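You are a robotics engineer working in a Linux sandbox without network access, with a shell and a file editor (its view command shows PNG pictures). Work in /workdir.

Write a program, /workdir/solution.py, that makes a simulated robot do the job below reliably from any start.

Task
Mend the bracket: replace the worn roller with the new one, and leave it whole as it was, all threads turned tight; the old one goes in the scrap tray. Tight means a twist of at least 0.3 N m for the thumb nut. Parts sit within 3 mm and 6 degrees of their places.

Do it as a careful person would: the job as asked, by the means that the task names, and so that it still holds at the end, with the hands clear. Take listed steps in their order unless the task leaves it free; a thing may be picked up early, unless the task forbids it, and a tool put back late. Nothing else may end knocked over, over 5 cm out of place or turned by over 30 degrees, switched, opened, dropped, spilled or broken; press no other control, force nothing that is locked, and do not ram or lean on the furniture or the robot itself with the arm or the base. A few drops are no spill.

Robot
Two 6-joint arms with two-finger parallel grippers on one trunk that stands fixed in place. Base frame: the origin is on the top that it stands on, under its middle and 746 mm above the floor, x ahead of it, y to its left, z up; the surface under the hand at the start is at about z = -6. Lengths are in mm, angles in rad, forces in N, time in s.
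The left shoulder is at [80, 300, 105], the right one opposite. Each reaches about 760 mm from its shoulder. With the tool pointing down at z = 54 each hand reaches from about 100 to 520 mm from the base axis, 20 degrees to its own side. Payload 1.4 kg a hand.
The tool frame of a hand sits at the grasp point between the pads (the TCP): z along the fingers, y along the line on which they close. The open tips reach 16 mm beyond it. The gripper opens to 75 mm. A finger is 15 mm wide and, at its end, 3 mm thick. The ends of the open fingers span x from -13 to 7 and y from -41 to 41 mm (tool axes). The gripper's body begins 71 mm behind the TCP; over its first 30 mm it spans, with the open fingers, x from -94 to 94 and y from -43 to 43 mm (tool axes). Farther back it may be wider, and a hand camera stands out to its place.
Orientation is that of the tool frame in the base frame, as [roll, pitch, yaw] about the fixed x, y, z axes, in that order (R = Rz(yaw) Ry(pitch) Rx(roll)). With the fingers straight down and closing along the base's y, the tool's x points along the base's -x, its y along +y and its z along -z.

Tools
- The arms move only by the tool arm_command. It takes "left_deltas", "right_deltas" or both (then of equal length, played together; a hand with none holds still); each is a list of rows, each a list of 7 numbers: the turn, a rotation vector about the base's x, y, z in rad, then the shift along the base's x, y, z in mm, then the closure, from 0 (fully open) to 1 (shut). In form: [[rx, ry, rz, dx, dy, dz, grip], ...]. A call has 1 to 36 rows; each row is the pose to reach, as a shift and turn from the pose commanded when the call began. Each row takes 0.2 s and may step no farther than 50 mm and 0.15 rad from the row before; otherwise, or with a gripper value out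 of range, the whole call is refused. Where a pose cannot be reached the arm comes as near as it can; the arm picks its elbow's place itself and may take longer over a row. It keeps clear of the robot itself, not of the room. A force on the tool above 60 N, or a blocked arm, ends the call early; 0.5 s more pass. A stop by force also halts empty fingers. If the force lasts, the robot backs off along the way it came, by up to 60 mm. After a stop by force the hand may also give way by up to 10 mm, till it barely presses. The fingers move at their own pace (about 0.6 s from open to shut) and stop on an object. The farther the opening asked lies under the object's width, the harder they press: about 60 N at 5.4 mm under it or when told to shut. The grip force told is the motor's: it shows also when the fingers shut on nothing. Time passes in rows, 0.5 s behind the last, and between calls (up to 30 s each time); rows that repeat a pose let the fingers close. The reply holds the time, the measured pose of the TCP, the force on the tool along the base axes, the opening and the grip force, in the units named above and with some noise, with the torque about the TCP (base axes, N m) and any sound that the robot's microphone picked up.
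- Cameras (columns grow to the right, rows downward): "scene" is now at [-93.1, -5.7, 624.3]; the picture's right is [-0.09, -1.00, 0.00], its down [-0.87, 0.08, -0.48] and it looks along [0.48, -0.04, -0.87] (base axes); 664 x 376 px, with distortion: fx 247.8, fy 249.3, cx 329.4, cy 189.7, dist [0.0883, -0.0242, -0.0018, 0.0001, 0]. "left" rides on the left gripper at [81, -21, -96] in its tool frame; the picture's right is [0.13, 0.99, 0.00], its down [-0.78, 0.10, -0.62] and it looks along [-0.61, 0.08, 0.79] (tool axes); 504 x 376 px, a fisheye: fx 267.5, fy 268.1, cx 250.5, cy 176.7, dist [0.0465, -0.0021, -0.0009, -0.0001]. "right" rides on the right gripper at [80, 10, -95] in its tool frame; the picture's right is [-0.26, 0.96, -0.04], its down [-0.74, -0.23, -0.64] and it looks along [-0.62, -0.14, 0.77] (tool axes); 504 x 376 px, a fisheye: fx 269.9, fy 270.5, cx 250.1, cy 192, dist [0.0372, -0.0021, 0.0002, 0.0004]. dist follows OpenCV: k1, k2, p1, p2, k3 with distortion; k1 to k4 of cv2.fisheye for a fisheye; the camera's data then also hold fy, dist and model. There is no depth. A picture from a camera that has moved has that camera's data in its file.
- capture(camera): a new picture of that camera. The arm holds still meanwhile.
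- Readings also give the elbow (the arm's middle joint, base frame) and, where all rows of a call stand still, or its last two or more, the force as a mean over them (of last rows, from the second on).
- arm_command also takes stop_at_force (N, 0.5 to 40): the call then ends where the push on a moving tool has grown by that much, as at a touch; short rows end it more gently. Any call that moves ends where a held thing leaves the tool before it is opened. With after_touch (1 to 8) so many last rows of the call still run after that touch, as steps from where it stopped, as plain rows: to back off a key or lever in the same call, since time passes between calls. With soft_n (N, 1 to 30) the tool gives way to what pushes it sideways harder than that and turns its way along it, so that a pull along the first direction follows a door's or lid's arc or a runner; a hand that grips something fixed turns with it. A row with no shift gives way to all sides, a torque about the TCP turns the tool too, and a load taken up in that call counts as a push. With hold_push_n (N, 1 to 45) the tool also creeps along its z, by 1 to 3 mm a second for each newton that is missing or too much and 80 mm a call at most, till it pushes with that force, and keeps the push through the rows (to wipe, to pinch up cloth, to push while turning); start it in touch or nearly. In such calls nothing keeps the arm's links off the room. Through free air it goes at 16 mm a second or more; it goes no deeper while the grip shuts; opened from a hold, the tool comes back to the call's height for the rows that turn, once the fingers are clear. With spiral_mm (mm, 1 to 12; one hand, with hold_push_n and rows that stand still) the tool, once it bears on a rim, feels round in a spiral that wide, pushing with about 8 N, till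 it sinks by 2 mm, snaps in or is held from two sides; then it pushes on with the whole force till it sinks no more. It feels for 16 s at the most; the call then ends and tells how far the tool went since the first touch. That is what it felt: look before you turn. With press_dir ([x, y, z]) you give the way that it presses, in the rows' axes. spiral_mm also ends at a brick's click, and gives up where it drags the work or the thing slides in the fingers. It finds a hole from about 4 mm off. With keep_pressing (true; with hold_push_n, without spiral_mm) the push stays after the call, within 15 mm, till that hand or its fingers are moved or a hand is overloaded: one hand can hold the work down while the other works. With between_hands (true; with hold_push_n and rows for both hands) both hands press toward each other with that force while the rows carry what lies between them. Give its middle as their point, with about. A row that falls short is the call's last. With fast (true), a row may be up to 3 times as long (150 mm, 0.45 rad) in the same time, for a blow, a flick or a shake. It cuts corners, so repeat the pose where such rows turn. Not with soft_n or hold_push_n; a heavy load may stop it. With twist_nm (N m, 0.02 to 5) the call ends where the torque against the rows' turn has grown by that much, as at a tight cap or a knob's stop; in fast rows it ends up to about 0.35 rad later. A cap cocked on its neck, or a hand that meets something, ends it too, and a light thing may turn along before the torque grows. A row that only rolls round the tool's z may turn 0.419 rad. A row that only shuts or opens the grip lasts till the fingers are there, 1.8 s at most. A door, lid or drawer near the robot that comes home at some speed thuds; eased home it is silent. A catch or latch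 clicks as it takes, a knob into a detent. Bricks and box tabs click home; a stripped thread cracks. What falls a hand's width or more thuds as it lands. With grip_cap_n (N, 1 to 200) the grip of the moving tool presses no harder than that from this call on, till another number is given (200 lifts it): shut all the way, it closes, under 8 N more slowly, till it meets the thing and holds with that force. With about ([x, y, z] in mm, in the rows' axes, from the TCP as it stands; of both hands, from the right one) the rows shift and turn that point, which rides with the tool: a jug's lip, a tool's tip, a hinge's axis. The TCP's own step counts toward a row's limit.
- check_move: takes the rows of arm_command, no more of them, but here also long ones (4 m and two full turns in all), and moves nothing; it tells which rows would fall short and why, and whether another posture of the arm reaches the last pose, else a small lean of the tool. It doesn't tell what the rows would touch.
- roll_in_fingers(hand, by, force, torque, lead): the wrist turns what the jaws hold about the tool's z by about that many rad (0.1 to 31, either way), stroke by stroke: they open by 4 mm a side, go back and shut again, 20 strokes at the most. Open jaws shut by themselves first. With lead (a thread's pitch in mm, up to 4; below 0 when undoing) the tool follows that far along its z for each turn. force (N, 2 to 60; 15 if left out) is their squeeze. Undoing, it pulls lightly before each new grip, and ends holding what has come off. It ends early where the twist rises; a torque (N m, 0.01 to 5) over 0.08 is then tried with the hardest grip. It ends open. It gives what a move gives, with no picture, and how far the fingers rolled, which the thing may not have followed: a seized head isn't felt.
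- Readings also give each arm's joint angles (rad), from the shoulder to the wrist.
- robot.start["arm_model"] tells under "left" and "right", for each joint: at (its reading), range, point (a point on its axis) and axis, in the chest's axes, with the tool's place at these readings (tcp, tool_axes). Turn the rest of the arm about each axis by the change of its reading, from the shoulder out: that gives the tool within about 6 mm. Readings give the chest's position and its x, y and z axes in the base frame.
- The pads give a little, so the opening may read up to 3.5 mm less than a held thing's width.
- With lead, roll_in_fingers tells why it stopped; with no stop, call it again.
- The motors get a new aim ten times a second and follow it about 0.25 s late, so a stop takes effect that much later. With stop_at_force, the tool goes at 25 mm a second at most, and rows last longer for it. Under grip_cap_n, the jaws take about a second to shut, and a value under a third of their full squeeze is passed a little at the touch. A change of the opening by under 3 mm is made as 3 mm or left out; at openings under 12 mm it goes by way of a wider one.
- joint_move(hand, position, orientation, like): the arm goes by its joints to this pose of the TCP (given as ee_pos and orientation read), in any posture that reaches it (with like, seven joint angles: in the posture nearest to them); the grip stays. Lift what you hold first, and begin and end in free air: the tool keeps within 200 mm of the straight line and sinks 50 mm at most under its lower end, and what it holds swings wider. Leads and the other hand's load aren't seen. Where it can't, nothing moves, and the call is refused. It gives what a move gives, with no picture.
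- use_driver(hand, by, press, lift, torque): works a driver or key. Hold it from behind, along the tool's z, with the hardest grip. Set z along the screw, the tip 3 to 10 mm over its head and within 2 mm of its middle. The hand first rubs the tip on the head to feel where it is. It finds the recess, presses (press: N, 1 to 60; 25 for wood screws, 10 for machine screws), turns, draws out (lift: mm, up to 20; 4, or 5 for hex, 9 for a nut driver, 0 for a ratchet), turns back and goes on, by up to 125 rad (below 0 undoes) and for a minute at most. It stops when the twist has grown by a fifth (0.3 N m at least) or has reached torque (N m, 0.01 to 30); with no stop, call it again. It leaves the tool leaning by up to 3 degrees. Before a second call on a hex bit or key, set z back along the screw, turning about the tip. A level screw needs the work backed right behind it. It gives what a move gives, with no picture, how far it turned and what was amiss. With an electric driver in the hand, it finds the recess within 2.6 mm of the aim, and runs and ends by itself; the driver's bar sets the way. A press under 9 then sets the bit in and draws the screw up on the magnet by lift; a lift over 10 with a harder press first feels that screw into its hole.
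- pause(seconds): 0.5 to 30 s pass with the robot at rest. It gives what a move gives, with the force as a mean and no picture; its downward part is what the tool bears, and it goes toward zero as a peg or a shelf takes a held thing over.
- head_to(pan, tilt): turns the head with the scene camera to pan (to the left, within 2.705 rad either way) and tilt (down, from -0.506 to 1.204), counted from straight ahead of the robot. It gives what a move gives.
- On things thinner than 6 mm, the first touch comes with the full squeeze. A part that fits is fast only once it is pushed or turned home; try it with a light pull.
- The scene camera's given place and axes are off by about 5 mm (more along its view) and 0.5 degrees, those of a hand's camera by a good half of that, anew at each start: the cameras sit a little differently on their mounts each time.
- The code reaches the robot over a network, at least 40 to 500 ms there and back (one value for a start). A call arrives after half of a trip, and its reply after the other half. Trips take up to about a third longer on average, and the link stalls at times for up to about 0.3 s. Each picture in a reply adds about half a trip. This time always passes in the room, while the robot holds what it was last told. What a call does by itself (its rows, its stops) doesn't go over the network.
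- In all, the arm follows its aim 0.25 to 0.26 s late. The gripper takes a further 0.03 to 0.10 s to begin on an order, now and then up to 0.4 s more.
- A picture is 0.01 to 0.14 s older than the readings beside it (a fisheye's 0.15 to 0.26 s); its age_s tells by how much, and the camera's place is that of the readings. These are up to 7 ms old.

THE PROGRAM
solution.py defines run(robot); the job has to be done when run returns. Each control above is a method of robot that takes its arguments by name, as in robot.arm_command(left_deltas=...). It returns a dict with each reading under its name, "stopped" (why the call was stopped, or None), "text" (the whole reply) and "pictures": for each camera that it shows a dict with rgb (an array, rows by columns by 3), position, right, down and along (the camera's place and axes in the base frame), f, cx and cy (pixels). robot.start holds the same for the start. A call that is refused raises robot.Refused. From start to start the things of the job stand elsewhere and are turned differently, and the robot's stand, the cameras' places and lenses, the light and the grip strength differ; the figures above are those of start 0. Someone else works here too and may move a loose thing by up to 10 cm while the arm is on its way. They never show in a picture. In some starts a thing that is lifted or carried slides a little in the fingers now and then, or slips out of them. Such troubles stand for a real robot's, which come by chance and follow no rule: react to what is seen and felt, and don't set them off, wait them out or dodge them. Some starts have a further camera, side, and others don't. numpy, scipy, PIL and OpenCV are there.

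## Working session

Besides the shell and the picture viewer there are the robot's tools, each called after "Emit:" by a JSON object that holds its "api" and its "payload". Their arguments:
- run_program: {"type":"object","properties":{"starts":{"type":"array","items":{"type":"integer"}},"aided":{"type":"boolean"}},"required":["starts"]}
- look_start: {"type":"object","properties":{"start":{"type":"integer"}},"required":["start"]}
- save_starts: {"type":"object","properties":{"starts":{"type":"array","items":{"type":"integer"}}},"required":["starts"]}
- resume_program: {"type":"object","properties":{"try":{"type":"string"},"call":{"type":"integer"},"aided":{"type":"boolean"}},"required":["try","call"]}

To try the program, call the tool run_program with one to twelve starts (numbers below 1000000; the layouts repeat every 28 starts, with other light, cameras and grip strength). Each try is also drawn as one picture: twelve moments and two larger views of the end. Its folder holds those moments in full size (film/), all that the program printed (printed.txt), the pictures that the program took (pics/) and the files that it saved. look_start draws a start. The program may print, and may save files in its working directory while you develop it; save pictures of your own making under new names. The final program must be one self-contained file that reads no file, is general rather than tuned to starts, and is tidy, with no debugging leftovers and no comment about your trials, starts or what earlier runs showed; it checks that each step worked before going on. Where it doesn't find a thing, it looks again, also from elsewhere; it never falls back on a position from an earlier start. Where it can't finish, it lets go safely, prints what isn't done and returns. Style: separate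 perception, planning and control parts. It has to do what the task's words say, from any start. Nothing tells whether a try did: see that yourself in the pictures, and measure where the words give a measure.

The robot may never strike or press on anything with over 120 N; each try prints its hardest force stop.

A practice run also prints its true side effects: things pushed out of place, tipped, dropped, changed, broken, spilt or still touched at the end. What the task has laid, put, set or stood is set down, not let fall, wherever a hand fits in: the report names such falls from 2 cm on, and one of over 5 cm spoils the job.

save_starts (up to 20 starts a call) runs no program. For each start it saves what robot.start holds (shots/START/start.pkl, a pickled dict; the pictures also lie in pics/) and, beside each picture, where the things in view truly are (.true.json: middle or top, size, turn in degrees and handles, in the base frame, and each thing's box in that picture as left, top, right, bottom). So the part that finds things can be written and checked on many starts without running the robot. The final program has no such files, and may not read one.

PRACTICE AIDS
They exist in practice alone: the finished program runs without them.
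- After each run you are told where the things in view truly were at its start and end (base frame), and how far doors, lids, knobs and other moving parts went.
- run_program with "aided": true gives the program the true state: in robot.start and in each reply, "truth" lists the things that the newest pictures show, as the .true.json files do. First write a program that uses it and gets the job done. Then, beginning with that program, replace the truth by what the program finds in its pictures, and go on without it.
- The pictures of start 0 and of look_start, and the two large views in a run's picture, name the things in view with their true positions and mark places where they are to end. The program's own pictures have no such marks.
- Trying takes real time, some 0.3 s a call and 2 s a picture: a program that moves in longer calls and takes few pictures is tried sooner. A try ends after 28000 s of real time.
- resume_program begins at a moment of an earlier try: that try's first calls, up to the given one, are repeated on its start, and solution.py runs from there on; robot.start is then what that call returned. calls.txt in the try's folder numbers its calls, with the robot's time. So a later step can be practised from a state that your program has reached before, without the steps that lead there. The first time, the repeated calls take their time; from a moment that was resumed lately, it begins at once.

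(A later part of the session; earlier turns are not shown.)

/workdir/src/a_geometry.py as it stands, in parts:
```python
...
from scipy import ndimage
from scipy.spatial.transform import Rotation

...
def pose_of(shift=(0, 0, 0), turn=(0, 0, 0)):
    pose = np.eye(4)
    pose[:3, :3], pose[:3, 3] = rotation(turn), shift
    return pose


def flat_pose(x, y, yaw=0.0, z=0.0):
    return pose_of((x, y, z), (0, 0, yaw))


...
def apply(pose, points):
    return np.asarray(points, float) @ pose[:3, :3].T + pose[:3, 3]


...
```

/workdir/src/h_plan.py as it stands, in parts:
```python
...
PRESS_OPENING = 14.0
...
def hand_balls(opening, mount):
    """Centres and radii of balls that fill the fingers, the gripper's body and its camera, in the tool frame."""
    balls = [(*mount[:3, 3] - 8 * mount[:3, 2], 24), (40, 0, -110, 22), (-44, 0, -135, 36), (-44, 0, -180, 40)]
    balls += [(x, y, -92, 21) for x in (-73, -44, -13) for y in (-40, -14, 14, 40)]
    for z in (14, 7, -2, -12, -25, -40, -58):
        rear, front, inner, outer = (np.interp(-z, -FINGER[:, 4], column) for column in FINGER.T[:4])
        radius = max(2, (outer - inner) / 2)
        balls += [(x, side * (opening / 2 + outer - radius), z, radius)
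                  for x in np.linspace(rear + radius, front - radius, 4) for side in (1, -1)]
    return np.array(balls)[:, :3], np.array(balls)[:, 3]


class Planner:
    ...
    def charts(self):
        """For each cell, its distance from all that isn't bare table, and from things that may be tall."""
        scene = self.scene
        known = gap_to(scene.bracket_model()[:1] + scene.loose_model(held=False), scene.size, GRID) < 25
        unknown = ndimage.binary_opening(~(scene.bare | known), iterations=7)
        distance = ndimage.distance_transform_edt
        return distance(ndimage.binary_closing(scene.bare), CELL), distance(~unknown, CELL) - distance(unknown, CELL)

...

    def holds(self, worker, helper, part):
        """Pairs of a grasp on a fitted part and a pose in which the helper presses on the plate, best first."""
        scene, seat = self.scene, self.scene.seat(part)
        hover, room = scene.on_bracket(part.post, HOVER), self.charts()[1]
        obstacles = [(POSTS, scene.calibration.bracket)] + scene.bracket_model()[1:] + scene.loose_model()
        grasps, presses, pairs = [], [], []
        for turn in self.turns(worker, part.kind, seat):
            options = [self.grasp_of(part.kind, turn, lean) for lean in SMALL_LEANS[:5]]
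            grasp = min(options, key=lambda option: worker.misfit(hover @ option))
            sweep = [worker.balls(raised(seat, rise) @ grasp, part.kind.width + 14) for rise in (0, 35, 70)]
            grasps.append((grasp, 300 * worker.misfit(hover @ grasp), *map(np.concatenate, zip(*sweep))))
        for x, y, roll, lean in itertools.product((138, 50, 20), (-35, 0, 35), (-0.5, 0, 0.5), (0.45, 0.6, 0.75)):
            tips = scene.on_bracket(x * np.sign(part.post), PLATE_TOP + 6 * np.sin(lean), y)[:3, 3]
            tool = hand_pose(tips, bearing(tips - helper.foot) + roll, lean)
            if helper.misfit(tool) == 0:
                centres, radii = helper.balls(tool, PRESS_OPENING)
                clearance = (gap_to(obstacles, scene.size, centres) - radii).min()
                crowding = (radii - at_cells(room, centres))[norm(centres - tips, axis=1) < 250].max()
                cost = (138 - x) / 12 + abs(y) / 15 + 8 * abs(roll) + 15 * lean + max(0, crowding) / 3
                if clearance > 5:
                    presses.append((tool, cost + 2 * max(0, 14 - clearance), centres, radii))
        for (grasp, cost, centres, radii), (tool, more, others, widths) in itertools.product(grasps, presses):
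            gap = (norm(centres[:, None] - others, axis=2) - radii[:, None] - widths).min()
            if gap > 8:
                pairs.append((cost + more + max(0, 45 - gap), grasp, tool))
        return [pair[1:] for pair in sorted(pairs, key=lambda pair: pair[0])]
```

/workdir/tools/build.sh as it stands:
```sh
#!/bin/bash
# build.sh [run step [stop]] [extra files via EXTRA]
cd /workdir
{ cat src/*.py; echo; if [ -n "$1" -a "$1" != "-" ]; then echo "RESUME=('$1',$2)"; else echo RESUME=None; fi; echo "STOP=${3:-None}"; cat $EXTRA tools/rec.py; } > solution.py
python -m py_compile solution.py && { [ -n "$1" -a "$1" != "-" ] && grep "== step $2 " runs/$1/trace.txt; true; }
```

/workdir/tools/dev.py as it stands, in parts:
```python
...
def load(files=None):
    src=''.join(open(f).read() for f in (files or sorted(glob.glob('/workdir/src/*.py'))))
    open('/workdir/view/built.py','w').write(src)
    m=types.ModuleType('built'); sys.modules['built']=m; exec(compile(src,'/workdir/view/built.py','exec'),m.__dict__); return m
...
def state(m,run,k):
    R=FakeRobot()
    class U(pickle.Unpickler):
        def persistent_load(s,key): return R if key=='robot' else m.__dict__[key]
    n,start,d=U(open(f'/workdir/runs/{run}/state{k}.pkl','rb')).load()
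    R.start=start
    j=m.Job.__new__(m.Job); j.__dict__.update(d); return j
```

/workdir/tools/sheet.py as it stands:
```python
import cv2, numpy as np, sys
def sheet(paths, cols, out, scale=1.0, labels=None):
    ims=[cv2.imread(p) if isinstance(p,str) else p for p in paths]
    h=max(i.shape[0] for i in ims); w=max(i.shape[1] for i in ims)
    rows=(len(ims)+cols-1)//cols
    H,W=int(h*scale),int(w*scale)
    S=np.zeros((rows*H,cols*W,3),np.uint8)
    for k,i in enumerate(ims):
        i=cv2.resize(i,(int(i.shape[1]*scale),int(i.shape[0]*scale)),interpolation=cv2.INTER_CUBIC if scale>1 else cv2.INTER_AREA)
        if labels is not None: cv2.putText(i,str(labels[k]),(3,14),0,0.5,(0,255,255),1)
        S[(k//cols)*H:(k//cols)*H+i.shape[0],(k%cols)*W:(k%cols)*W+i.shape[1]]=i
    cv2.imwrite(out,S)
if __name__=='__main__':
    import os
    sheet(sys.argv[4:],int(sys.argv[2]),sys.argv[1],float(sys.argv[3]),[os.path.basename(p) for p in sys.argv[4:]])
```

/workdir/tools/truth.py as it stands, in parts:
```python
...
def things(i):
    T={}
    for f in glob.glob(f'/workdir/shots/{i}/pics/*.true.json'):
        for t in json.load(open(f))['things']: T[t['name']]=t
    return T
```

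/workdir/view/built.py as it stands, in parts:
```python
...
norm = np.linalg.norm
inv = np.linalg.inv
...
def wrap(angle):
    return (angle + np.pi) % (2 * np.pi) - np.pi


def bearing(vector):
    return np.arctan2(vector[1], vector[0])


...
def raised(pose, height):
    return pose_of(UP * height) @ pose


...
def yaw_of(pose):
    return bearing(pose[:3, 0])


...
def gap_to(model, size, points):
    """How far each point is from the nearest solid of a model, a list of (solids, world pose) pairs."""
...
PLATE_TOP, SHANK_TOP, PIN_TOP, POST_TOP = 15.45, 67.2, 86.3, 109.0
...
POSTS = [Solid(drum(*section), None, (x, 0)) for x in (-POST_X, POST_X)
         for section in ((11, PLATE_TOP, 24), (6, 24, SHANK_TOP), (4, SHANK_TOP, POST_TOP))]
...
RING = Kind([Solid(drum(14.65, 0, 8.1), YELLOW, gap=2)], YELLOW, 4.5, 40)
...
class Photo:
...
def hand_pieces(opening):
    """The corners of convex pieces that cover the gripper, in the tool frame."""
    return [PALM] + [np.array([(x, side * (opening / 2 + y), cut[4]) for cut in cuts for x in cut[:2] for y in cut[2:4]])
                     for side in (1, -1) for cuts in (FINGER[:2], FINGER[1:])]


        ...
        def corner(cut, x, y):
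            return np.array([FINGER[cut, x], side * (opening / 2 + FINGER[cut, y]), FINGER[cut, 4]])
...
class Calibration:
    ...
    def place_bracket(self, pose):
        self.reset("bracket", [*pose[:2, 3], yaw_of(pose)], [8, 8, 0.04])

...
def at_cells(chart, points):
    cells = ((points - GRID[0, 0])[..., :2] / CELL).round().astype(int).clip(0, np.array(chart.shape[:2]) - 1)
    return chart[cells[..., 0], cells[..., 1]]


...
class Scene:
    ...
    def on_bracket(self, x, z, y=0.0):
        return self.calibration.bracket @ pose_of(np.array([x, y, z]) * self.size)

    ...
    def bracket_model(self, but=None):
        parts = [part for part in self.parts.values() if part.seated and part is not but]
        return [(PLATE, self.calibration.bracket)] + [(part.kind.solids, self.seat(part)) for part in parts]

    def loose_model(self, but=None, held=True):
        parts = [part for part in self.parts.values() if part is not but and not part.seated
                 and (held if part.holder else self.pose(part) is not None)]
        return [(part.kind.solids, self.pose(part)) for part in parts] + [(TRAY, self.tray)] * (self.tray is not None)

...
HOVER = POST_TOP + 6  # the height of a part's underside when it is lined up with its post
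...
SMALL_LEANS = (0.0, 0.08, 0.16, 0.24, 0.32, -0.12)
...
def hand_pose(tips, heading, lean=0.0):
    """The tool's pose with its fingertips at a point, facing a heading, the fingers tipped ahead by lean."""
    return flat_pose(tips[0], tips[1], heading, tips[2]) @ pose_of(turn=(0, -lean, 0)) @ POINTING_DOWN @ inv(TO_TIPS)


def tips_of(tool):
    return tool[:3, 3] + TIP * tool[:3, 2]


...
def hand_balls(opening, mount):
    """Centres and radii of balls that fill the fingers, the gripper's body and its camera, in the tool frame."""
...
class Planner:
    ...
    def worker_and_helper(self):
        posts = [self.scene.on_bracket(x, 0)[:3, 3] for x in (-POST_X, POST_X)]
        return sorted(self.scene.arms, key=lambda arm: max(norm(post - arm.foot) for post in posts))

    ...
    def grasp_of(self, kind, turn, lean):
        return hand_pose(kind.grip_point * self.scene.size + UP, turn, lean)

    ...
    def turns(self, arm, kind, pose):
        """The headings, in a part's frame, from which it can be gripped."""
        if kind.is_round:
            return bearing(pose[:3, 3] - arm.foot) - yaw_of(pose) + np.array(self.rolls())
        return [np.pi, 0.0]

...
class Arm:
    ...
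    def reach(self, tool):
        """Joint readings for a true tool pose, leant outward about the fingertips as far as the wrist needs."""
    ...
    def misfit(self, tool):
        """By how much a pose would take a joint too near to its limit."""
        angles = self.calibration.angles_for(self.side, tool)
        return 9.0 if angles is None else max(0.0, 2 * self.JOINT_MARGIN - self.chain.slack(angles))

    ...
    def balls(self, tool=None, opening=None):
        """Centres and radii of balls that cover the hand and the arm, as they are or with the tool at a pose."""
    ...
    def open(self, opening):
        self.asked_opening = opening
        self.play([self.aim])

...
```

```bash
cd /workdir; ls runs/009_start19 runs/009_start19/film; grep "==" runs/009_start19/trace.txt;  grep "==" runs/009_start0/trace.txt; tail -22 runs/009_start0/trace.txt | cut -c1-200
```

```text
runs/009_start19:
calls.txt
film
film.png
log.pkl
pics
printed.txt
solution.py
state-1.pkl
state0.pkl
state1.pkl
state10.pkl
state2.pkl
state3.pkl
state4.pkl
state5.pkl
state6.pkl
state7.pkl
state8.pkl
state9.pkl
trace.txt
views.pkl

runs/009_start19/film:
00_0s.png
01_22s.png
02_55s.png
03_79s.png
04_106s.png
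05_135s.png
06_181s.png
07_231s.png
08_287s.png
09_358s.png
10_447s.png
11_539s.png
== step -1 find the things call 0 t 0 size 0.9600 bracket [0. 0. 0.]
== step 0 take off the thumb nut call 22 t 34.6 size 0.9437 bracket [ 324.07 -118.04  -79.29]
== step 1 take off the thumb nut call 111 t 210.2 size 0.9434 bracket [ 322.95 -118.7   -79.12]
== step 2 take off the bush call 203 t 380.8 size 0.9421 bracket [ 322.03 -117.79  -78.82]
== step 3 take off the bush call 224 t 410.5 size 0.9419 bracket [ 322.6  -119.07  -78.82]
== step 4 take off the idler arm call 245 t 436.5 size 0.9420 bracket [ 322.02 -118.62  -78.81]
== step 5 take off the axle brace call 267 t 466.8 size 0.9419 bracket [ 322.84 -119.34  -78.86]
== step 6 take off the spacer call 291 t 499.2 size 0.9417 bracket [ 323.09 -119.08  -78.91]
== step 7 take off the retaining ring call 316 t 534.6 size 0.9419 bracket [ 322.61 -118.9   -78.73]
== step 8 lay down what is held call 318 t 539.2 size 0.9419 bracket [ 322.61 -118.9   -78.73]
== step 9 lay down what is held call 318 t 539.2 size 0.9419 bracket [ 322.61 -118.9   -78.73]
== step 10 take the hands clear call 318 t 539.2 size 0.9419 bracket [ 322.61 -118.9   -78.73]
== step -1 find the things call 0 t 0 size 0.9600 bracket [0. 0. 0.]
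== step 0 take off the thumb nut call 21 t 41.9 size 0.9444 bracket [ 300.05 -128.91  -73.5 ]
== step 1 take off the thumb nut call 117 t 262.3 size 0.9465 bracket [ 299.65 -129.56  -73.44]
== step 2 take off the bush call 216 t 479.8 size 0.9458 bracket [ 300.24 -129.23  -73.41]
== step 3 take off the bush call 235 t 511.9 size 0.9461 bracket [ 299.93 -129.07  -73.11]
== step 4 take off the idler arm call 257 t 544.9 size 0.9458 bracket [ 299.42 -128.72  -73.17]
== step 5 take off the axle brace call 279 t 583.4 size 0.9458 bracket [ 299.76 -129.21  -73.15]
== step 6 take off the spacer call 302 t 622.3 size 0.9458 bracket [ 299.54 -129.07  -73.19]
== step 7 take off the retaining ring call 324 t 661.8 size 0.9456 bracket [ 299.89 -129.57  -73.17]
== step 8 lay down what is held call 326 t 668.2 size 0.9456 bracket [ 299.89 -129.57  -73.17]
== step 9 lay down what is held call 326 t 668.2 size 0.9456 bracket [ 299.89 -129.57  -73.17]
== step 10 take the hands clear call 326 t 668.2 size 0.9456 bracket [ 299.89 -129.57  -73.17]
 315 play [travel<lay_aside<remove] r tips [ 301.3 -262.7  140.9] err [-1.3  0.6  1.8  1.   1.2 -1.4] F [0.  0.1 0. ] Tz 0.0 o 19.6 part [ 302.3 -262.8  135.6]
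 317 play [move<set_down<lay_aside] r tips [ 301.5 -263.2   24.4] err [-1.5  0.2  0.   0.2 -2.8 -3.3] F [0.1 1.9 0.2] Tz 0.01 o 19.6 part [ 302.5 -263.3   19. ]
 318 match [_m<gauge<set_down] n=22 q=1.00 [ 0.5 -0.1 -0.8  0.  -0.4 -0. ]
 318 gauge True r tips [ 301.4 -263.6   24.7] err [-1.5 -0.2 -0.2  1.2 -3.9 -1.7] F [0.1 1.9 0.2] Tz 0.01 o 19.6 part [ 302.6 -263.7   18.8]
 319 play [move<set_down<lay_aside] r tips [ 300.4 -263.7   12.5] err [-0.8 -0.5  0.7 -0.1 -2.4 -2.3] F [-0.2 -0.8  0.8] Tz 0.01 o 19.6 part [ 301.6 -263.9    6.6]
 320 play [move<set_down<lay_aside] r tips [ 300.9 -263.9    4.8] err [-1.2 -0.6 -3.  -0.1 -2.4 -2.3] F [-0.7 -0.5  5.5] Tz -0.02 o 19.6 part [ 302.1 -264.1   -1. ]
 321 play [move<set_down<lay_aside] r tips [ 300.8 -263.7    5. ] err [-1.  -0.4 -1.1 -0.1 -2.5 -2.3] F [-0.4  0.   3.3] Tz -0.03 o 19.6 part [ 301.9 -263.8   -0.9]
 322 play [open<release<set_down] r tips [ 302.6 -263.4    4.3] err [-2.8  0.  -0.5 -0.8 -7.4 -2.2] F [-1.3  0.2  0.9] Tz 0.01 o 34.6
 323 play [move<set_down<lay_aside] r tips [ 299.6 -263.9   47.9] err [ 0.1 -0.7  3.2  1.6  4.8 -0.4] F [ 0.4 -1.4 -1. ] Tz 0.02 o 34.6
 324 match [_m<fit<spot] n=42 q=0.90 [-0.   0.3 -0.2  0.  -0.  -0. ]
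 324 spot spacer True [ 143.9 -475.2   -1.2]
== step 7 take off the retaining ring call 324 t 661.8 size 0.9456 bracket [ 299.89 -129.57  -73.17]
 325 play [move<travel<make_way] r tips [ 299.5 -264.3  133.3] err [ 0.1 -1.1  4.   1.5  6.8  1.5] F [ 0.6 -0.6 -1.3] Tz 0.02 o 34.6
 326 play [travel<make_way<hold_plate] r tips [168.6 -68.1 177.2] err [  0.7  -0.9   2.4   0.4 -31.1   1.4] F [ 0.3  0.2 -0.7] Tz 0.0 o 74.6
While trying to take off the retaining ring: the plate can't be held down
While trying to take off the retaining ring: the plate can't be held down
While trying to take off the retaining ring: the plate can't be held down
While trying to take off the retaining ring: the plate can't be held down
Not done: take off the retaining ring; put the worn roller in the scrap tray; fit the new roller; fit the retaining ring; fit the spacer; fit the axle brace; fit the idler arm; fit the bush; fit the b
== step 8 lay down what is held call 326 t 668.2 size 0.9456 bracket [ 299.89 -129.57  -73.17]
== step 9 lay down what is held call 326 t 668.2 size 0.9456 bracket [ 299.89 -129.57  -73.17]
== step 10 take the hands clear call 326 t 668.2 size 0.9456 bracket [ 299.89 -129.57  -73.17]
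```

```bash
cd /workdir; cat > /tmp/t1.py <<'EOF'
import sys; sys.path.insert(0,'/workdir/tools')
from dev import *
import time,itertools
m=load()
globals().update({k:v for k,v in m.__dict__.items() if not k.startswith('__')})
for run in ('009_start19',):
    j=state(m,run,7)
    part=j.scene.parts[m.RING,j.post]
    scene=j.scene; helper=j.helper; worker=j.worker; self=j.planner
    seat=scene.seat(part); hover=scene.on_bracket(part.post,HOVER)
    obstacles = [(m.POSTS, scene.calibration.bracket)] + scene.bracket_model()[1:] + scene.loose_model()
    grasps=[]
    for turn in self.turns(worker, part.kind, seat):
        options = [self.grasp_of(part.kind, turn, lean) for lean in SMALL_LEANS[:5]]
        grasp = min(options, key=lambda option: worker.misfit(hover @ option))
        sweep = [worker.balls(raised(seat, rise) @ grasp, part.kind.width + 14) for rise in (0, 35, 70)]
        grasps.append((turn, 300 * worker.misfit(hover @ grasp), *map(np.concatenate, zip(*sweep))))
    nb=len(sweep[0][0]); hb=hand_balls(40,scene.calibration.mounts['left'])[0]
    for x, y, roll, lean in itertools.product((140,), (-50,-35, 35,50), (-0.8,0,0.8), (0.45, 0.6, 0.75,0.9)):
        tips = scene.on_bracket(x * np.sign(part.post), m.PLATE_TOP + 6 * np.sin(lean), y)[:3, 3]
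        tool = m.hand_pose(tips, m.bearing(tips - helper.foot) + roll, lean)
        mf=helper.misfit(tool)
        if mf==0:
            others, widths = helper.balls(tool, m.PRESS_OPENING)
            g=(m.gap_to(obstacles, scene.size, others) - widths).min()
            best=[]
            for turn,c,centres,radii in grasps:
                G=(norm(centres[:, None] - others, axis=2) - radii[:, None] - widths); a,b=np.unravel_index(G.argmin(),G.shape)
                best.append((round(G.min(),1),round(wrap(turn+yaw_of(seat)-bearing(seat[:3,3]-worker.foot)),2),round(c),a%nb,b))
            B=max(best)
            print(x,y,roll,lean,round(g,1),B[:3],hb[B[3]] if B[3]<len(hb) else 'link',hb[B[4]] if B[4]<len(hb) else 'link')
EOF
python /tmp/t1.py
```

```text
140 -50 -0.8 0.45 21.3 (np.float64(-21.1), np.float64(-0.9), 0) [  87.6   -13.72 -109.32] [-73. -40. -92.]
140 -50 -0.8 0.6 22.9 (np.float64(-17.6), np.float64(-0.9), 0) [  87.6   -13.72 -109.32] [-73. -40. -92.]
140 -50 -0.8 0.75 24.0 (np.float64(-12.7), np.float64(-0.9), 0) [-13.  40. -92.] [-73.  40. -92.]
140 -50 -0.8 0.9 25.4 (np.float64(-5.8), np.float64(-1.2), 0) [  87.6   -13.72 -109.32] [-73. -14. -92.]
140 -50 0 0.45 19.2 (np.float64(-17.9), np.float64(-1.8), 0) [  87.6   -13.72 -109.32] [ -44.    0. -180.]
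140 -50 0 0.6 24.7 (np.float64(-13.9), np.float64(-1.8), 0) [  87.6   -13.72 -109.32] [ -44.    0. -135.]
140 -50 0 0.75 28.5 (np.float64(-2.6), np.float64(-0.3), 0) [-13.  40. -92.] [-73.  40. -92.]
140 -50 0 0.9 29.6 (np.float64(16.6), np.float64(-0.3), 0) [-13.  40. -92.] [-73.  40. -92.]
140 -50 0.8 0.45 20.2 (np.float64(-15.4), np.float64(-0.6), 0) [  40.    0. -110.] [-73. -40. -92.]
140 -50 0.8 0.6 25.8 (np.float64(-5.7), np.float64(-0.3), 0) [  40.    0. -110.] [-73. -40. -92.]
140 -50 0.8 0.75 29.6 (np.float64(8.6), np.float64(-0.0), 0) [-13.  40. -92.] [-73.  14. -92.]
140 -50 0.8 0.9 30.5 (np.float64(22.6), np.float64(-0.0), 0) [  87.6   -13.72 -109.32] [-73. -40. -92.]
140 -35 -0.8 0.45 10.2 (np.float64(-16.7), np.float64(-1.2), 0) [  87.6   -13.72 -109.32] [ -44.    0. -135.]
140 -35 -0.8 0.6 12.8 (np.float64(-22.6), np.float64(-0.9), 0) [  2.47  24.64 -12.  ] [-73.  40. -92.]
140 -35 -0.8 0.75 14.9 (np.float64(-19.6), np.float64(-1.5), 0) [  87.6   -13.72 -109.32] [-73. -14. -92.]
140 -35 -0.8 0.9 17.2 (np.float64(-4.1), np.float64(-1.2), 0) [  87.6   -13.72 -109.32] [-73. -40. -92.]
140 -35 0 0.45 12.5 (np.float64(-23.6), np.float64(-0.9), 0) [-13.  40. -92.] [-73.  40. -92.]
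140 -35 0 0.6 17.1 (np.float64(-18.3), np.float64(-0.9), 0) [  87.6   -13.72 -109.32] [-73. -40. -92.]
140 -35 0 0.75 20.6 (np.float64(-5.4), np.float64(-0.6), 0) [  87.6   -13.72 -109.32] [-73. -40. -92.]
140 -35 0 0.9 21.5 (np.float64(12.5), np.float64(-0.3), 0) [-13.  40. -92.] [-73.  14. -92.]
140 -35 0.8 0.45 10.0 (np.float64(-16.1), np.float64(-1.8), 0) [  2.47 -24.64 -12.  ] [-73. -40. -92.]
140 -35 0.8 0.6 14.6 (np.float64(-13.9), np.float64(-0.3), 0) [-13.  40. -92.] [-73.  14. -92.]
140 -35 0.8 0.75 18.2 (np.float64(-0.0), np.float64(-0.3), 0) [  87.6   -13.72 -109.32] [-73. -40. -92.]
140 -35 0.8 0.9 19.5 (np.float64(15.4), np.float64(-0.0), 0) [-13.  40. -92.] [-73. -14. -92.]
140 35 -0.8 0.45 11.2 (np.float64(-20.7), np.float64(-1.8), 0) [-13.  40. -92.] [-73.  14. -92.]
140 35 -0.8 0.6 15.5 (np.float64(-8.7), np.float64(-1.8), 0) [  40.    0. -110.] [-73. -40. -92.]
140 35 -0.8 0.75 19.3 (np.float64(3.6), np.float64(-1.5), 0) [  87.6   -13.72 -109.32] [-73. -40. -92.]
140 35 -0.8 0.9 20.3 (np.float64(15.7), np.float64(-1.2), 0) [-13.  40. -92.] [-73.  14. -92.]
140 35 0 0.45 12.2 (np.float64(-26.7), np.float64(-1.5), 0) [-13.  40. -92.] [-73. -14. -92.]
140 35 0 0.6 13.1 (np.float64(-18.6), np.float64(-1.5), 0) [  87.6   -13.72 -109.32] [ -44.    0. -180.]
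140 35 0 0.75 14.4 (np.float64(-6.6), np.float64(-1.2), 0) [-13.  40. -92.] [-73. -14. -92.]
140 35 0 0.9 16.1 (np.float64(5.4), np.float64(-1.2), 0) [  40.    0. -110.] [-73. -40. -92.]
140 35 0.8 0.45 -0.8 (np.float64(-25.0), np.float64(-1.2), 0) [-44.  14. -92.] [-73. -40. -92.]
140 35 0.8 0.6 4.0 (np.float64(-28.0), np.float64(-0.9), 0) [-13.  40. -92.] [-73. -14. -92.]
140 35 0.8 0.75 2.6 (np.float64(-24.1), np.float64(-1.8), 0) [  40.    0. -110.] [ -44.    0. -135.]
140 35 0.8 0.9 2.8 (np.float64(-12.3), np.float64(-1.8), 0) [  87.6   -13.72 -109.32] [-73.  40. -92.]
140 50 -0.8 0.45 18.0 (np.float64(-15.7), np.float64(-1.8), 0) [-13.  40. -92.] [-73.  14. -92.]
140 50 -0.8 0.6 23.6 (np.float64(-2.9), np.float64(-1.8), 0) [  40.    0. -110.] [-73. -40. -92.]
140 50 -0.8 0.75 27.1 (np.float64(8.4), np.float64(-1.5), 0) [-13.  40. -92.] [-73. -14. -92.]
140 50 -0.8 0.9 28.6 (np.float64(20.8), np.float64(-1.5), 0) [  87.6   -13.72 -109.32] [-73. -40. -92.]
140 50 0 0.45 18.1 (np.float64(-25.1), np.float64(1.8), 0) [-41.99 -35.09 -58.  ] [-13. -40. -92.]
140 50 0 0.6 23.1 (np.float64(-19.8), np.float64(-1.5), 0) [-13.  40. -92.] [-73. -14. -92.]
140 50 0 0.75 24.0 (np.float64(-4.8), np.float64(-1.5), 0) [  87.6   -13.72 -109.32] [ -44.    0. -180.]
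140 50 0 0.9 24.7 (np.float64(0.1), np.float64(-1.2), 0) [ -5.99  35.09 -58.  ] [-59.99 -35.09 -58.  ]
140 50 0.8 0.45 -2.4 (np.float64(-27.5), np.float64(-1.5), 0) [  40.    0. -110.] [ -44.    0. -180.]
140 50 0.8 0.6 -4.8 (np.float64(-26.2), np.float64(-1.2), 0) [  40.    0. -110.] [ -44.    0. -180.]
140 50 0.8 0.75 2.7 (np.float64(-27.6), np.float64(-0.6), 0) [-13.  40. -92.] [ -44.    0. -135.]
140 50 0.8 0.9 3.6 (np.float64(-16.0), np.float64(-1.8), 0) [  87.6   -13.72 -109.32] [ -44.    0. -135.]
```

View /workdir/runs/009_start19/film.png

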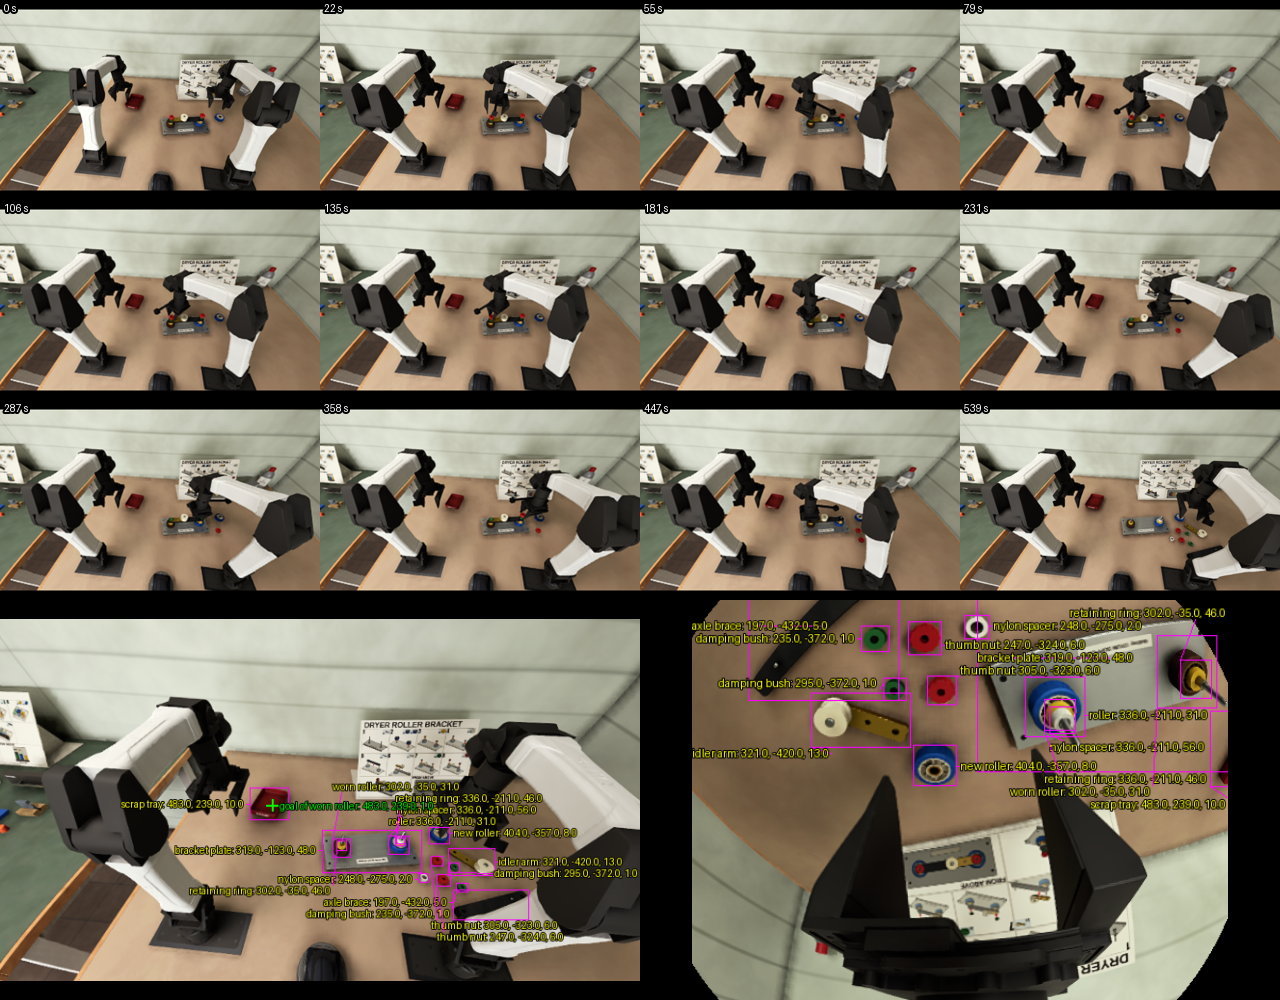

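```bash
cd /workdir; python - <<'EOF'
import re
p='src/h_plan.py'; s=open(p).read()
s=s.replace("for y in (-40, -14, 14, 40)]","for y in (-28, 0, 28)]")
i=s.index("    def holds(self")
s=s[:i]+'''    def presses(self, arm, post):
        """Poses in which the fingertips bear on the plate near a post, each with its cost and its balls."""
        scene, room = self.scene, self.charts()[1]
        obstacles = [(POSTS, scene.calibration.bracket)] + scene.bracket_model()[1:] + scene.loose_model()
        fingers = np.vstack(hand_pieces(PRESS_OPENING)[1:])
        hand, widths = hand_balls(PRESS_OPENING, scene.calibration.mounts[arm.side])
        for x, y, veer, lean, roll in itertools.product((138, 48, 10), (-36, 0, 36), (-0.5, 0, 0.5),
                                                        (0.3, 0.5, 0.7, 0.85, 1.0), (-1.5, -0.8, 0, 0.8, 1.5)):
            point = scene.on_bracket(x * np.sign(post), PLATE_TOP, y)[:3, 3]
            tool = hand_pose(point, bearing(point - arm.foot) + veer, lean) @ flat_pose(0, 0, roll)
            tool = pose_of(point - min(apply(tool, fingers), key=lambda corner: corner[2])) @ tool
            centres = apply(tool, hand)
            over_plate = np.where(widths > 10, centres[:, 2] - point[2], 1000)
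            clearance = (np.minimum(gap_to(obstacles, scene.size, centres), over_plate) - widths).min()
            if clearance > 5 and arm.misfit(tool) == 0:
                centres, radii = arm.balls(tool, PRESS_OPENING)
                crowding = (radii - at_cells(room, centres))[norm(centres - point, axis=1) < 250].max()
                cost = (138 - x) / 12 + abs(y) / 8 + 10 * abs(veer) + 3 * abs(roll) + 25 * lean
                yield tool, cost + max(0, crowding) / 3 + 2 * max(0, 14 - clearance), centres, radii

    def holds(self, worker, helper, part):
        """Pairs of a grasp on a fitted part and a pose in which the helper presses on the plate, best first."""
        seat, hover = self.scene.seat(part), self.scene.on_bracket(part.post, HOVER)
        presses, pairs = list(self.presses(helper, part.post)), []
        for turn in self.turns(worker, part.kind, seat):
            options = [self.grasp_of(part.kind, turn, lean) for lean in SMALL_LEANS[:5]]
            grasp = min(options, key=lambda option: worker.misfit(hover @ option))
            cost = 300 * worker.misfit(hover @ grasp)
            sweep = [worker.balls(raised(seat, rise) @ grasp, part.kind.width + 14) for rise in (0, 25, 50, 75)]
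            centres, radii = map(np.concatenate, zip(*sweep))
            for tool, more, others, widths in presses:
                gap = (cdist(centres, others) - radii[:, None] - widths).min()
                if gap > 8:
                    pairs.append((cost + more + max(0, 35 - gap), grasp, tool))
        return [pair[1:] for pair in sorted(pairs, key=lambda pair: pair[0])]


'''
open(p,'w').write(s)
p='src/a_geometry.py'; s=open(p).read()
s=s.replace("from scipy.spatial.transform","from scipy.spatial.distance import cdist\nfrom scipy.spatial.transform")
open(p,'w').write(s)
EOF
cat tools/truth.py; cat tools/t_reach.py
cat > tools/t_hold.py <<'EOF'
import sys; sys.path.insert(0,'/workdir/tools')
from dev import *
from truth import things
import time
m=load()
globals().update({k:v for k,v in m.__dict__.items() if not k.startswith('__')})
j=state(m,'009_start19',7)
print(things(0)['bracket plate'] if isinstance(things(0),dict) else things(0)[:3])
EOF
python tools/t_hold.py
```

```text
import json,glob,numpy as np
def things(i):
    T={}
    for f in glob.glob(f'/workdir/shots/{i}/pics/*.true.json'):
        for t in json.load(open(f))['things']: T[t['name']]=t
    return T
import sys; sys.path.insert(0,'/workdir/tools')
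from dev import *
M=load(); from built import *
from truth import things
st=pickle.load(open('shots/0/start.pkl','rb'))
class R: start=st
cal=Calibration(st); A={h:Arm(R,h,cal) for h in('left','right')}
def extra(a,T):
    try: q=a.reach(T)
    except Trouble: return 99
    return np.degrees(norm(six_of(inv(T)@cal.tool(a.side,q))[3:]))+(100 if a.chain.slack(q)<0.01 else 0)
a=A['left']
print([(r,round(extra(a,hand_pose(a.chain.foot+[r,0,15],0)))) for r in range(440,760,30)])
for i in range(28):
    T=things(i); p=T['bracket plate']; s=p['size'][0]/300; B=flat_pose(*p['centre'][:2],np.radians(p['yaw']))
    P=lambda x,y=0,z=0: apply(B,np.array([x,y,z])*s)
    w,h=(A['left'],A['right']) if i==23 else (A['right'],A['left'])
    toA=bearing(P(-1)-P(0))
    def best(x,z,hd): 
        e=[(round(extra(w,hand_pose(P(x,0,z),hd,l)),1),abs(l),l) for l in (0,.1,-.1,.2,-.2,.3)]; m=min(e); return (float(e[0][0]),float(m[0]),m[2])
    print(i,p['centre'][:2],p['yaw'],'helper dA,dEnd,d0',[round(norm(P(x)-h.chain.foot)) for x in(-95,-138,0)],'dir in bracket',round(np.degrees(wrap(bearing(h.chain.foot-P(-95))-toA))),'work dir',round(np.degrees(wrap(bearing(w.chain.foot-P(-95))-toA))),'brace',best(0,120,toA),'idler',best(-55,120,toA))
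{'name': 'bracket plate', 'centre': [299.0, -125.0, 46.0], 'size': [285.0, 114.0, 104.0], 'yaw': -73.0, 'tilt': 0, 'foot_top_z': [-6.0, 97.0], 'box': [-43, -52, 8, 14]}
```

```bash
cd /workdir; cat > tools/t_hold.py <<'EOF'
import sys; sys.path.insert(0,'/workdir/tools')
from dev import *
from truth import things
import time
m=load()
globals().update({k:v for k,v in m.__dict__.items() if not k.startswith('__')})
j=state(m,'009_start19',7)
sc=j.scene; sc.bare[:]=True; sc.tray=None
for p in sc.parts.values():
    if p.rise is None: p.pose=None
for i in range(int(sys.argv[1]),28,2):
  T=things(i); p=T['bracket plate']
  B=flat_pose(*p['centre'][:2],np.radians(p['yaw']))
  wx=apply(inv(B),T['worn roller']['centre'])[0]
  for flip in (0,np.pi):
    sc.calibration.place_bracket(B@flat_pose(0,0,flip))
    w,h=j.planner.worker_and_helper(); ring=sc.parts[RING,j.post]; t=time.time()
    H=j.planner.holds(w,h,ring)
    if not H: print(i,flip,'NONE'); continue
    g,tool=H[0]; seat=sc.seat(ring)
    c,r=map(np.concatenate,zip(*[w.balls(raised(seat,z)@g,45) for z in (0,25,50,75)])); o,ww=h.balls(tool,14)
    print(i,round(wx),'B' if flip else 'A',len(H),(apply(inv(sc.calibration.bracket),tips_of(tool))/sc.size).round(),'lean',round(np.arccos(-tool[2,2]),2),'q',h.reach(tool),'gap',round((cdist(c,o)-r[:,None]-ww).min()),'d',round(norm(tips_of(tool)-h.foot)),round(time.time()-t,1))
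EOF
(python tools/t_hold.py 0 > /tmp/a0 & python tools/t_hold.py 1 > /tmp/a1; wait); sort -n /tmp/a0 /tmp/a1
```

```text
0 -90 A 370 [-130.  -40.   24.] lean 0.85 q [ 1.29 -0.09  2.68 -0.3   1.73 -1.36] gap 32 d 361 1.7
0 -90 B 431 [-20.  40.  21.] lean 0.5 q [ 1.25  0.5   1.68  0.44  1.63 -1.4 ] gap 35 d 500 1.7
1 -89 A 382 [-131.  -42.   24.] lean 0.85 q [ 1.28 -0.12  2.7  -0.3   1.74 -1.35] gap 33 d 353 1.7
1 -89 B 437 [-20.  42.  21.] lean 0.5 q [ 1.18  0.48  1.71  0.43  1.63 -1.39] gap 44 d 495 1.7
2 -88 A 343 [-132.  -43.   24.] lean 0.85 q [ 1.61 -0.13  2.71 -0.3   1.74 -1.35] gap 34 d 351 1.7
2 -88 B 372 [-19.  43.  21.] lean 0.5 q [ 1.46  0.47  1.72  0.43  1.63 -1.39] gap 48 d 491 1.7
3 -91 A 392 [-135.  -45.   24.] lean 0.85 q [ 1.35  0.28  2.26 -0.26  1.68 -1.4 ] gap 36 d 468 1.9
3 -91 B 578 [-21. -38.  21.] lean 0.5 q [0.87 0.76 1.25 0.61 1.52 1.41] gap 36 d 568 1.9
4 -91 A 359 [-134.  -44.   24.] lean 0.85 q [ 1.49  0.02  2.57 -0.31  1.71 -1.37] gap 39 d 389 1.8
4 -91 B 452 [-20. -40.  21.] lean 0.5 q [0.94 0.52 1.65 0.45 1.51 1.4 ] gap 37 d 505 1.8
5 -93 A 370 [-132.  -43.   24.] lean 0.85 q [ 1.14  0.24  2.3  -0.27  1.68 -1.4 ] gap 35 d 457 1.8
5 -93 B 410 [-20. -41.  21.] lean 0.5 q [0.73 0.87 1.06 0.69 1.52 1.41] gap 36 d 590 1.9
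6 -91 A 289 [-135.  -45.   24.] lean 0.85 q [ 1.59 -0.26  2.8  -0.25  1.76 -1.33] gap 35 d 322 1.8
6 -91 B 449 [-21.  37.  21.] lean 0.5 q [ 1.25  0.39  1.79  0.44  1.61 -0.73] gap 37 d 451 1.8
7 -91 A 522 [-129.  -34.   24.] lean 0.85 q [ 1.04  0.33  2.19 -0.24  1.68 -1.41] gap 35 d 484 2.2
7 -91 B 611 [-19.  38.  20.] lean 0.7 q [1.1  0.75 1.28 0.39 1.58 0.01] gap 28 d 579 2.2
8 -89 A 441 [-137.  -27.   24.] lean 0.85 q [ 0.63  0.18  2.38 -0.29  1.45  1.39] gap 36 d 438 2.1
8 -89 B 615 [-20.  40.  21.] lean 0.5 q [ 1.    0.61  1.5   0.56  1.34 -1.93] gap 42 d 541 2.1
9 -94 A 404 [-136.  -27.   24.] lean 0.85 q [ 0.57 -0.02  2.61 -0.31  1.42  1.37] gap 37 d 379 2.0
9 -94 B 571 [-17.  30.  23.] lean 0.7 q [ 1.01  0.43  1.82  0.17  1.62 -0.75] gap 35 d 500 2.0
10 -88 A 417 [-129.  -38.   24.] lean 0.85 q [ 1.05  0.38  2.1  -0.21  1.67 -1.41] gap 36 d 503 2.1
10 -88 B 353 [-19. -37.  23.] lean 0.7 q [0.85 1.22 0.41 0.78 1.54 0.76] gap 37 d 659 2.2
11 -92 A 374 [-136.   44.   25.] lean 1.0 q [ 0.52  0.13  2.63 -0.63  1.41  1.4 ] gap 39 d 409 1.9
11 -92 B 486 [-17. -45.  21.] lean 0.5 q [0.73 0.64 1.45 0.53 1.52 1.41] gap 33 d 539 1.9
12 -92 A 377 [-130.  -41.   24.] lean 0.85 q [ 1.26  0.18  2.38 -0.29  1.69 -1.39] gap 34 d 437 1.8
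12 -92 B 471 [-20.   4.  21.] lean 0.5 q [ 1.17  0.83  1.13  0.66  1.62 -1.41] gap 40 d 582 1.9
13 -93 A 726 [-144.  -31.   25.] lean 1.0 q [ 0.73  0.63  1.83 -0.35  1.48  1.44] gap 38 d 587 2.6
13 -93 B 712 [-14.  -7.  24.] lean 0.85 q [1.02 0.83 1.25 0.18 1.53 0.76] gap 37 d 629 2.7
14 -88 A 360 [-131.  -42.   24.] lean 0.85 q [ 1.1   0.16  2.41 -0.3   1.69 -1.39] gap 32 d 431 1.9
14 -88 B 413 [-19.  42.  21.] lean 0.5 q [ 1.03  0.78  1.21  0.62  1.62 -1.41] gap 39 d 572 2.0
15 -89 A 719 [-145.  -31.   25.] lean 1.0 q [ 0.57  0.07  2.69 -0.64  1.4   1.39] gap 35 d 393 2.5
15 -89 B 758 [-146.   32.   24.] lean 0.85 q [ 1.59  0.16  2.41 -0.3   1.69 -1.39] gap 35 d 432 2.5
16 -88 A 677 [ -7. -25.  21.] lean 0.5 q [ 1.08  0.42  1.8   0.4   1.63 -1.39] gap 36 d 477 2.4
16 -88 B 677 [-144.   29.   24.] lean 0.85 q [ 1.41  0.23  2.32 -0.28  1.69 -1.4 ] gap 34 d 453 2.4
17 -89 A 327 [-139.  -44.   25.] lean 1.0 q [ 1.64 -0.15  2.9  -0.62  1.79 -1.36] gap 36 d 336 2.0
17 -89 B 610 [-20.  40.  21.] lean 0.5 q [ 1.2   0.36  1.83  0.43  1.61 -0.73] gap 33 d 442 2.0
18 -95 A 398 [-131.  -42.   24.] lean 0.85 q [ 1.2   0.39  2.09 -0.21  1.67 -1.41] gap 33 d 506 2.0
18 -95 B 277 [-15.  43.  20.] lean 0.7 q [1.08 1.13 0.57 0.71 1.58 0.01] gap 33 d 643 2.0
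19 -90 A 407 [-130.  -39.   25.] lean 1.0 q [ 1.2  -0.01  2.78 -0.65  1.76 -1.38] gap 40 d 370 1.9
19 -90 B 573 [-20.  -4.  21.] lean 0.5 q [0.86 0.72 1.31 0.68 1.27 0.89] gap 31 d 516 1.9
20 -89 A 500 [-141.  -27.   24.] lean 0.85 q [ 0.58  0.36  2.14 -0.23  1.47  1.41] gap 34 d 494 2.4
20 -89 B 685 [-146.   36.   25.] lean 1.0 q [ 1.21  0.79  1.54 -0.22  1.66 -1.45] gap 36 d 638 2.2
21 -89 A 583 [-142.  -28.   24.] lean 0.85 q [ 0.6   0.33  2.17 -0.24  1.47  1.41] gap 39 d 486 2.3
21 -89 B 740 [-146.   35.   25.] lean 1.0 q [ 1.3   0.66  1.79 -0.33  1.66 -1.44] gap 41 d 595 2.4
22 -93 A 375 [-133.  -44.   24.] lean 0.85 q [ 1.33  0.07  2.51 -0.31  1.71 -1.38] gap 38 d 405 1.8
22 -93 B 445 [-21.  36.  21.] lean 0.5 q [ 1.11  0.72  1.26  0.64  1.6  -0.75] gap 34 d 540 1.8
23 -93 A 559 [-21.  -1.  21.] lean 0.5 q [ 0.92  0.62  1.49  0.55  1.65 -1.41] gap 28 d 531 1.9
23 -93 B 411 [-129.   38.   24.] lean 0.85 q [ 0.94  0.02  2.57 -0.27  1.75 -1.38] gap 32 d 388 2.0
24 -93 A 417 [-129.  -38.   24.] lean 0.85 q [ 1.12  0.12  2.46 -0.3   1.7  -1.39] gap 36 d 418 1.8
24 -93 B 570 [-21.   2.  21.] lean 0.5 q [ 1.1   0.73  1.29  0.59  1.62 -1.41] gap 29 d 562 2.0
25 -91 A 379 [-130.  -40.   24.] lean 0.85 q [ 1.35  0.12  2.46 -0.31  1.7  -1.39] gap 33 d 418 1.8
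25 -91 B 423 [-20.   4.  21.] lean 0.5 q [ 1.27  0.74  1.28  0.6   1.62 -1.41] gap 33 d 563 1.8
26 -94 A 426 [-130.  -40.   24.] lean 0.85 q [ 1.16  0.31  2.21 -0.25  1.68 -1.41] gap 32 d 477 1.9
26 -94 B 395 [-21.   3.  21.] lean 0.5 q [ 1.11  1.07  0.68  0.87  1.61 -1.42] gap 38 d 623 1.9
27 -92 A 361 [-133.   44.   24.] lean 0.85 q [ 0.47  0.06  2.52 -0.31  1.43  1.38] gap 35 d 402 1.8
27 -92 B 456 [-20.  40.  21.] lean 0.5 q [ 0.98  0.58  1.55  0.49  1.62 -1.4 ] gap 36 d 523 1.7
```

```bash
cd /workdir; tools/build.sh 009_start19 7 11
```

```text
== step 7 take off the retaining ring call 316 t 534.6 size 0.9419 bracket [ 322.61 -118.9   -78.73]
```

Emit:
{"api": "resume_program", "payload": {"try": "009_start19", "call": 316}}

```text
start 19: the program ran to its end; ended at 1009 s after 1050 calls; force stops 0; side effects: none; picture: runs/010_start19/film.png
truly, at the start (base frame, mm): bracket plate middle [320.0, -123.0, 48.0], turned -80.0 degrees; new roller middle [404.0, -357.0, 8.0], turned -69.0 degrees; roller middle [336.0, -211.0, 31.0], turned -80.0 degrees; nylon spacer middle [304.0, -34.0, 56.0], turned -80.0 degrees; axle brace middle [320.0, -123.0, 71.0], turned -80.0 degrees; idler arm middle [311.0, -74.0, 88.0], turned -80.0 degrees; damping bush middle [336.0, -211.0, 83.0], turned -80.0 degrees; retaining ring middle [304.0, -34.0, 46.0], turned -80.0 degrees; retaining ring middle [336.0, -211.0, 46.0], turned -80.0 degrees; thumb nut middle [304.0, -34.0, 97.0], turned -80.0 degrees; thumb nut middle [336.0, -211.0, 97.0], turned -80.0 degrees; worn roller middle [304.0, -34.0, 31.0], turned -80.0 degrees; scrap top [483.0, 239.0, 1.0], turned -99.0 degrees; scrap tray middle [483.0, 239.0, 10.0], turned -99.0 degrees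; leaflet middle [662.0, -284.0, 126.0], turned -84.0 degrees
truly, at the end (base frame, mm): bracket plate middle [320.0, -123.0, 48.0], turned -79.0 degrees; new roller middle [404.0, -357.0, 8.0], turned -69.0 degrees; roller middle [336.0, -212.0, 31.0], turned -79.0 degrees; nylon spacer middle [248.0, -275.0, 2.0], turned -89.0 degrees; nylon spacer middle [336.0, -212.0, 56.0], turned -79.0 degrees; axle brace middle [197.0, -432.0, 5.0], turned 110.0 degrees; idler arm middle [321.0, -420.0, 13.0], turned -129.0 degrees; damping bush middle [295.0, -372.0, 1.0], turned 138.0 degrees; damping bush middle [235.0, -372.0, 1.0], turned -146.0 degrees; retaining ring middle [228.0, -214.0, 1.0], turned 19.0 degrees; retaining ring middle [336.0, -212.0, 46.0], turned -79.0 degrees; thumb nut middle [305.0, -323.0, 6.0], turned -25.0 degrees; thumb nut middle [247.0, -324.0, 6.0], turned 17.0 degrees; worn roller middle [140.0, -479.0, 8.0], turned 178.0 degrees; scrap top [483.0, 239.0, 1.0], turned -99.0 degrees; scrap tray middle [483.0, 239.0, 10.0], turned -99.0 degrees
While trying to put the worn roller in the scrap tray: the worn roller is out of reach
While trying to put the worn roller in the scrap tray: there is no free place for the worn roller
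While trying to put the worn roller in the scrap tray: there is no free place for the worn roller
While trying to put the worn roller in the scrap tray: there is no free place for the worn roller
Not done: put the worn roller in the scrap tray; fit the new roller; fit the retaining ring; fit the spacer; fit the axle brace; fit the idler arm; fit the bush; fit the bush; fit the thumb nut; fit t
['== step 10 lay down what is held call 1366 t 1008.6 size 0.9']
real 558 cpu 44
```

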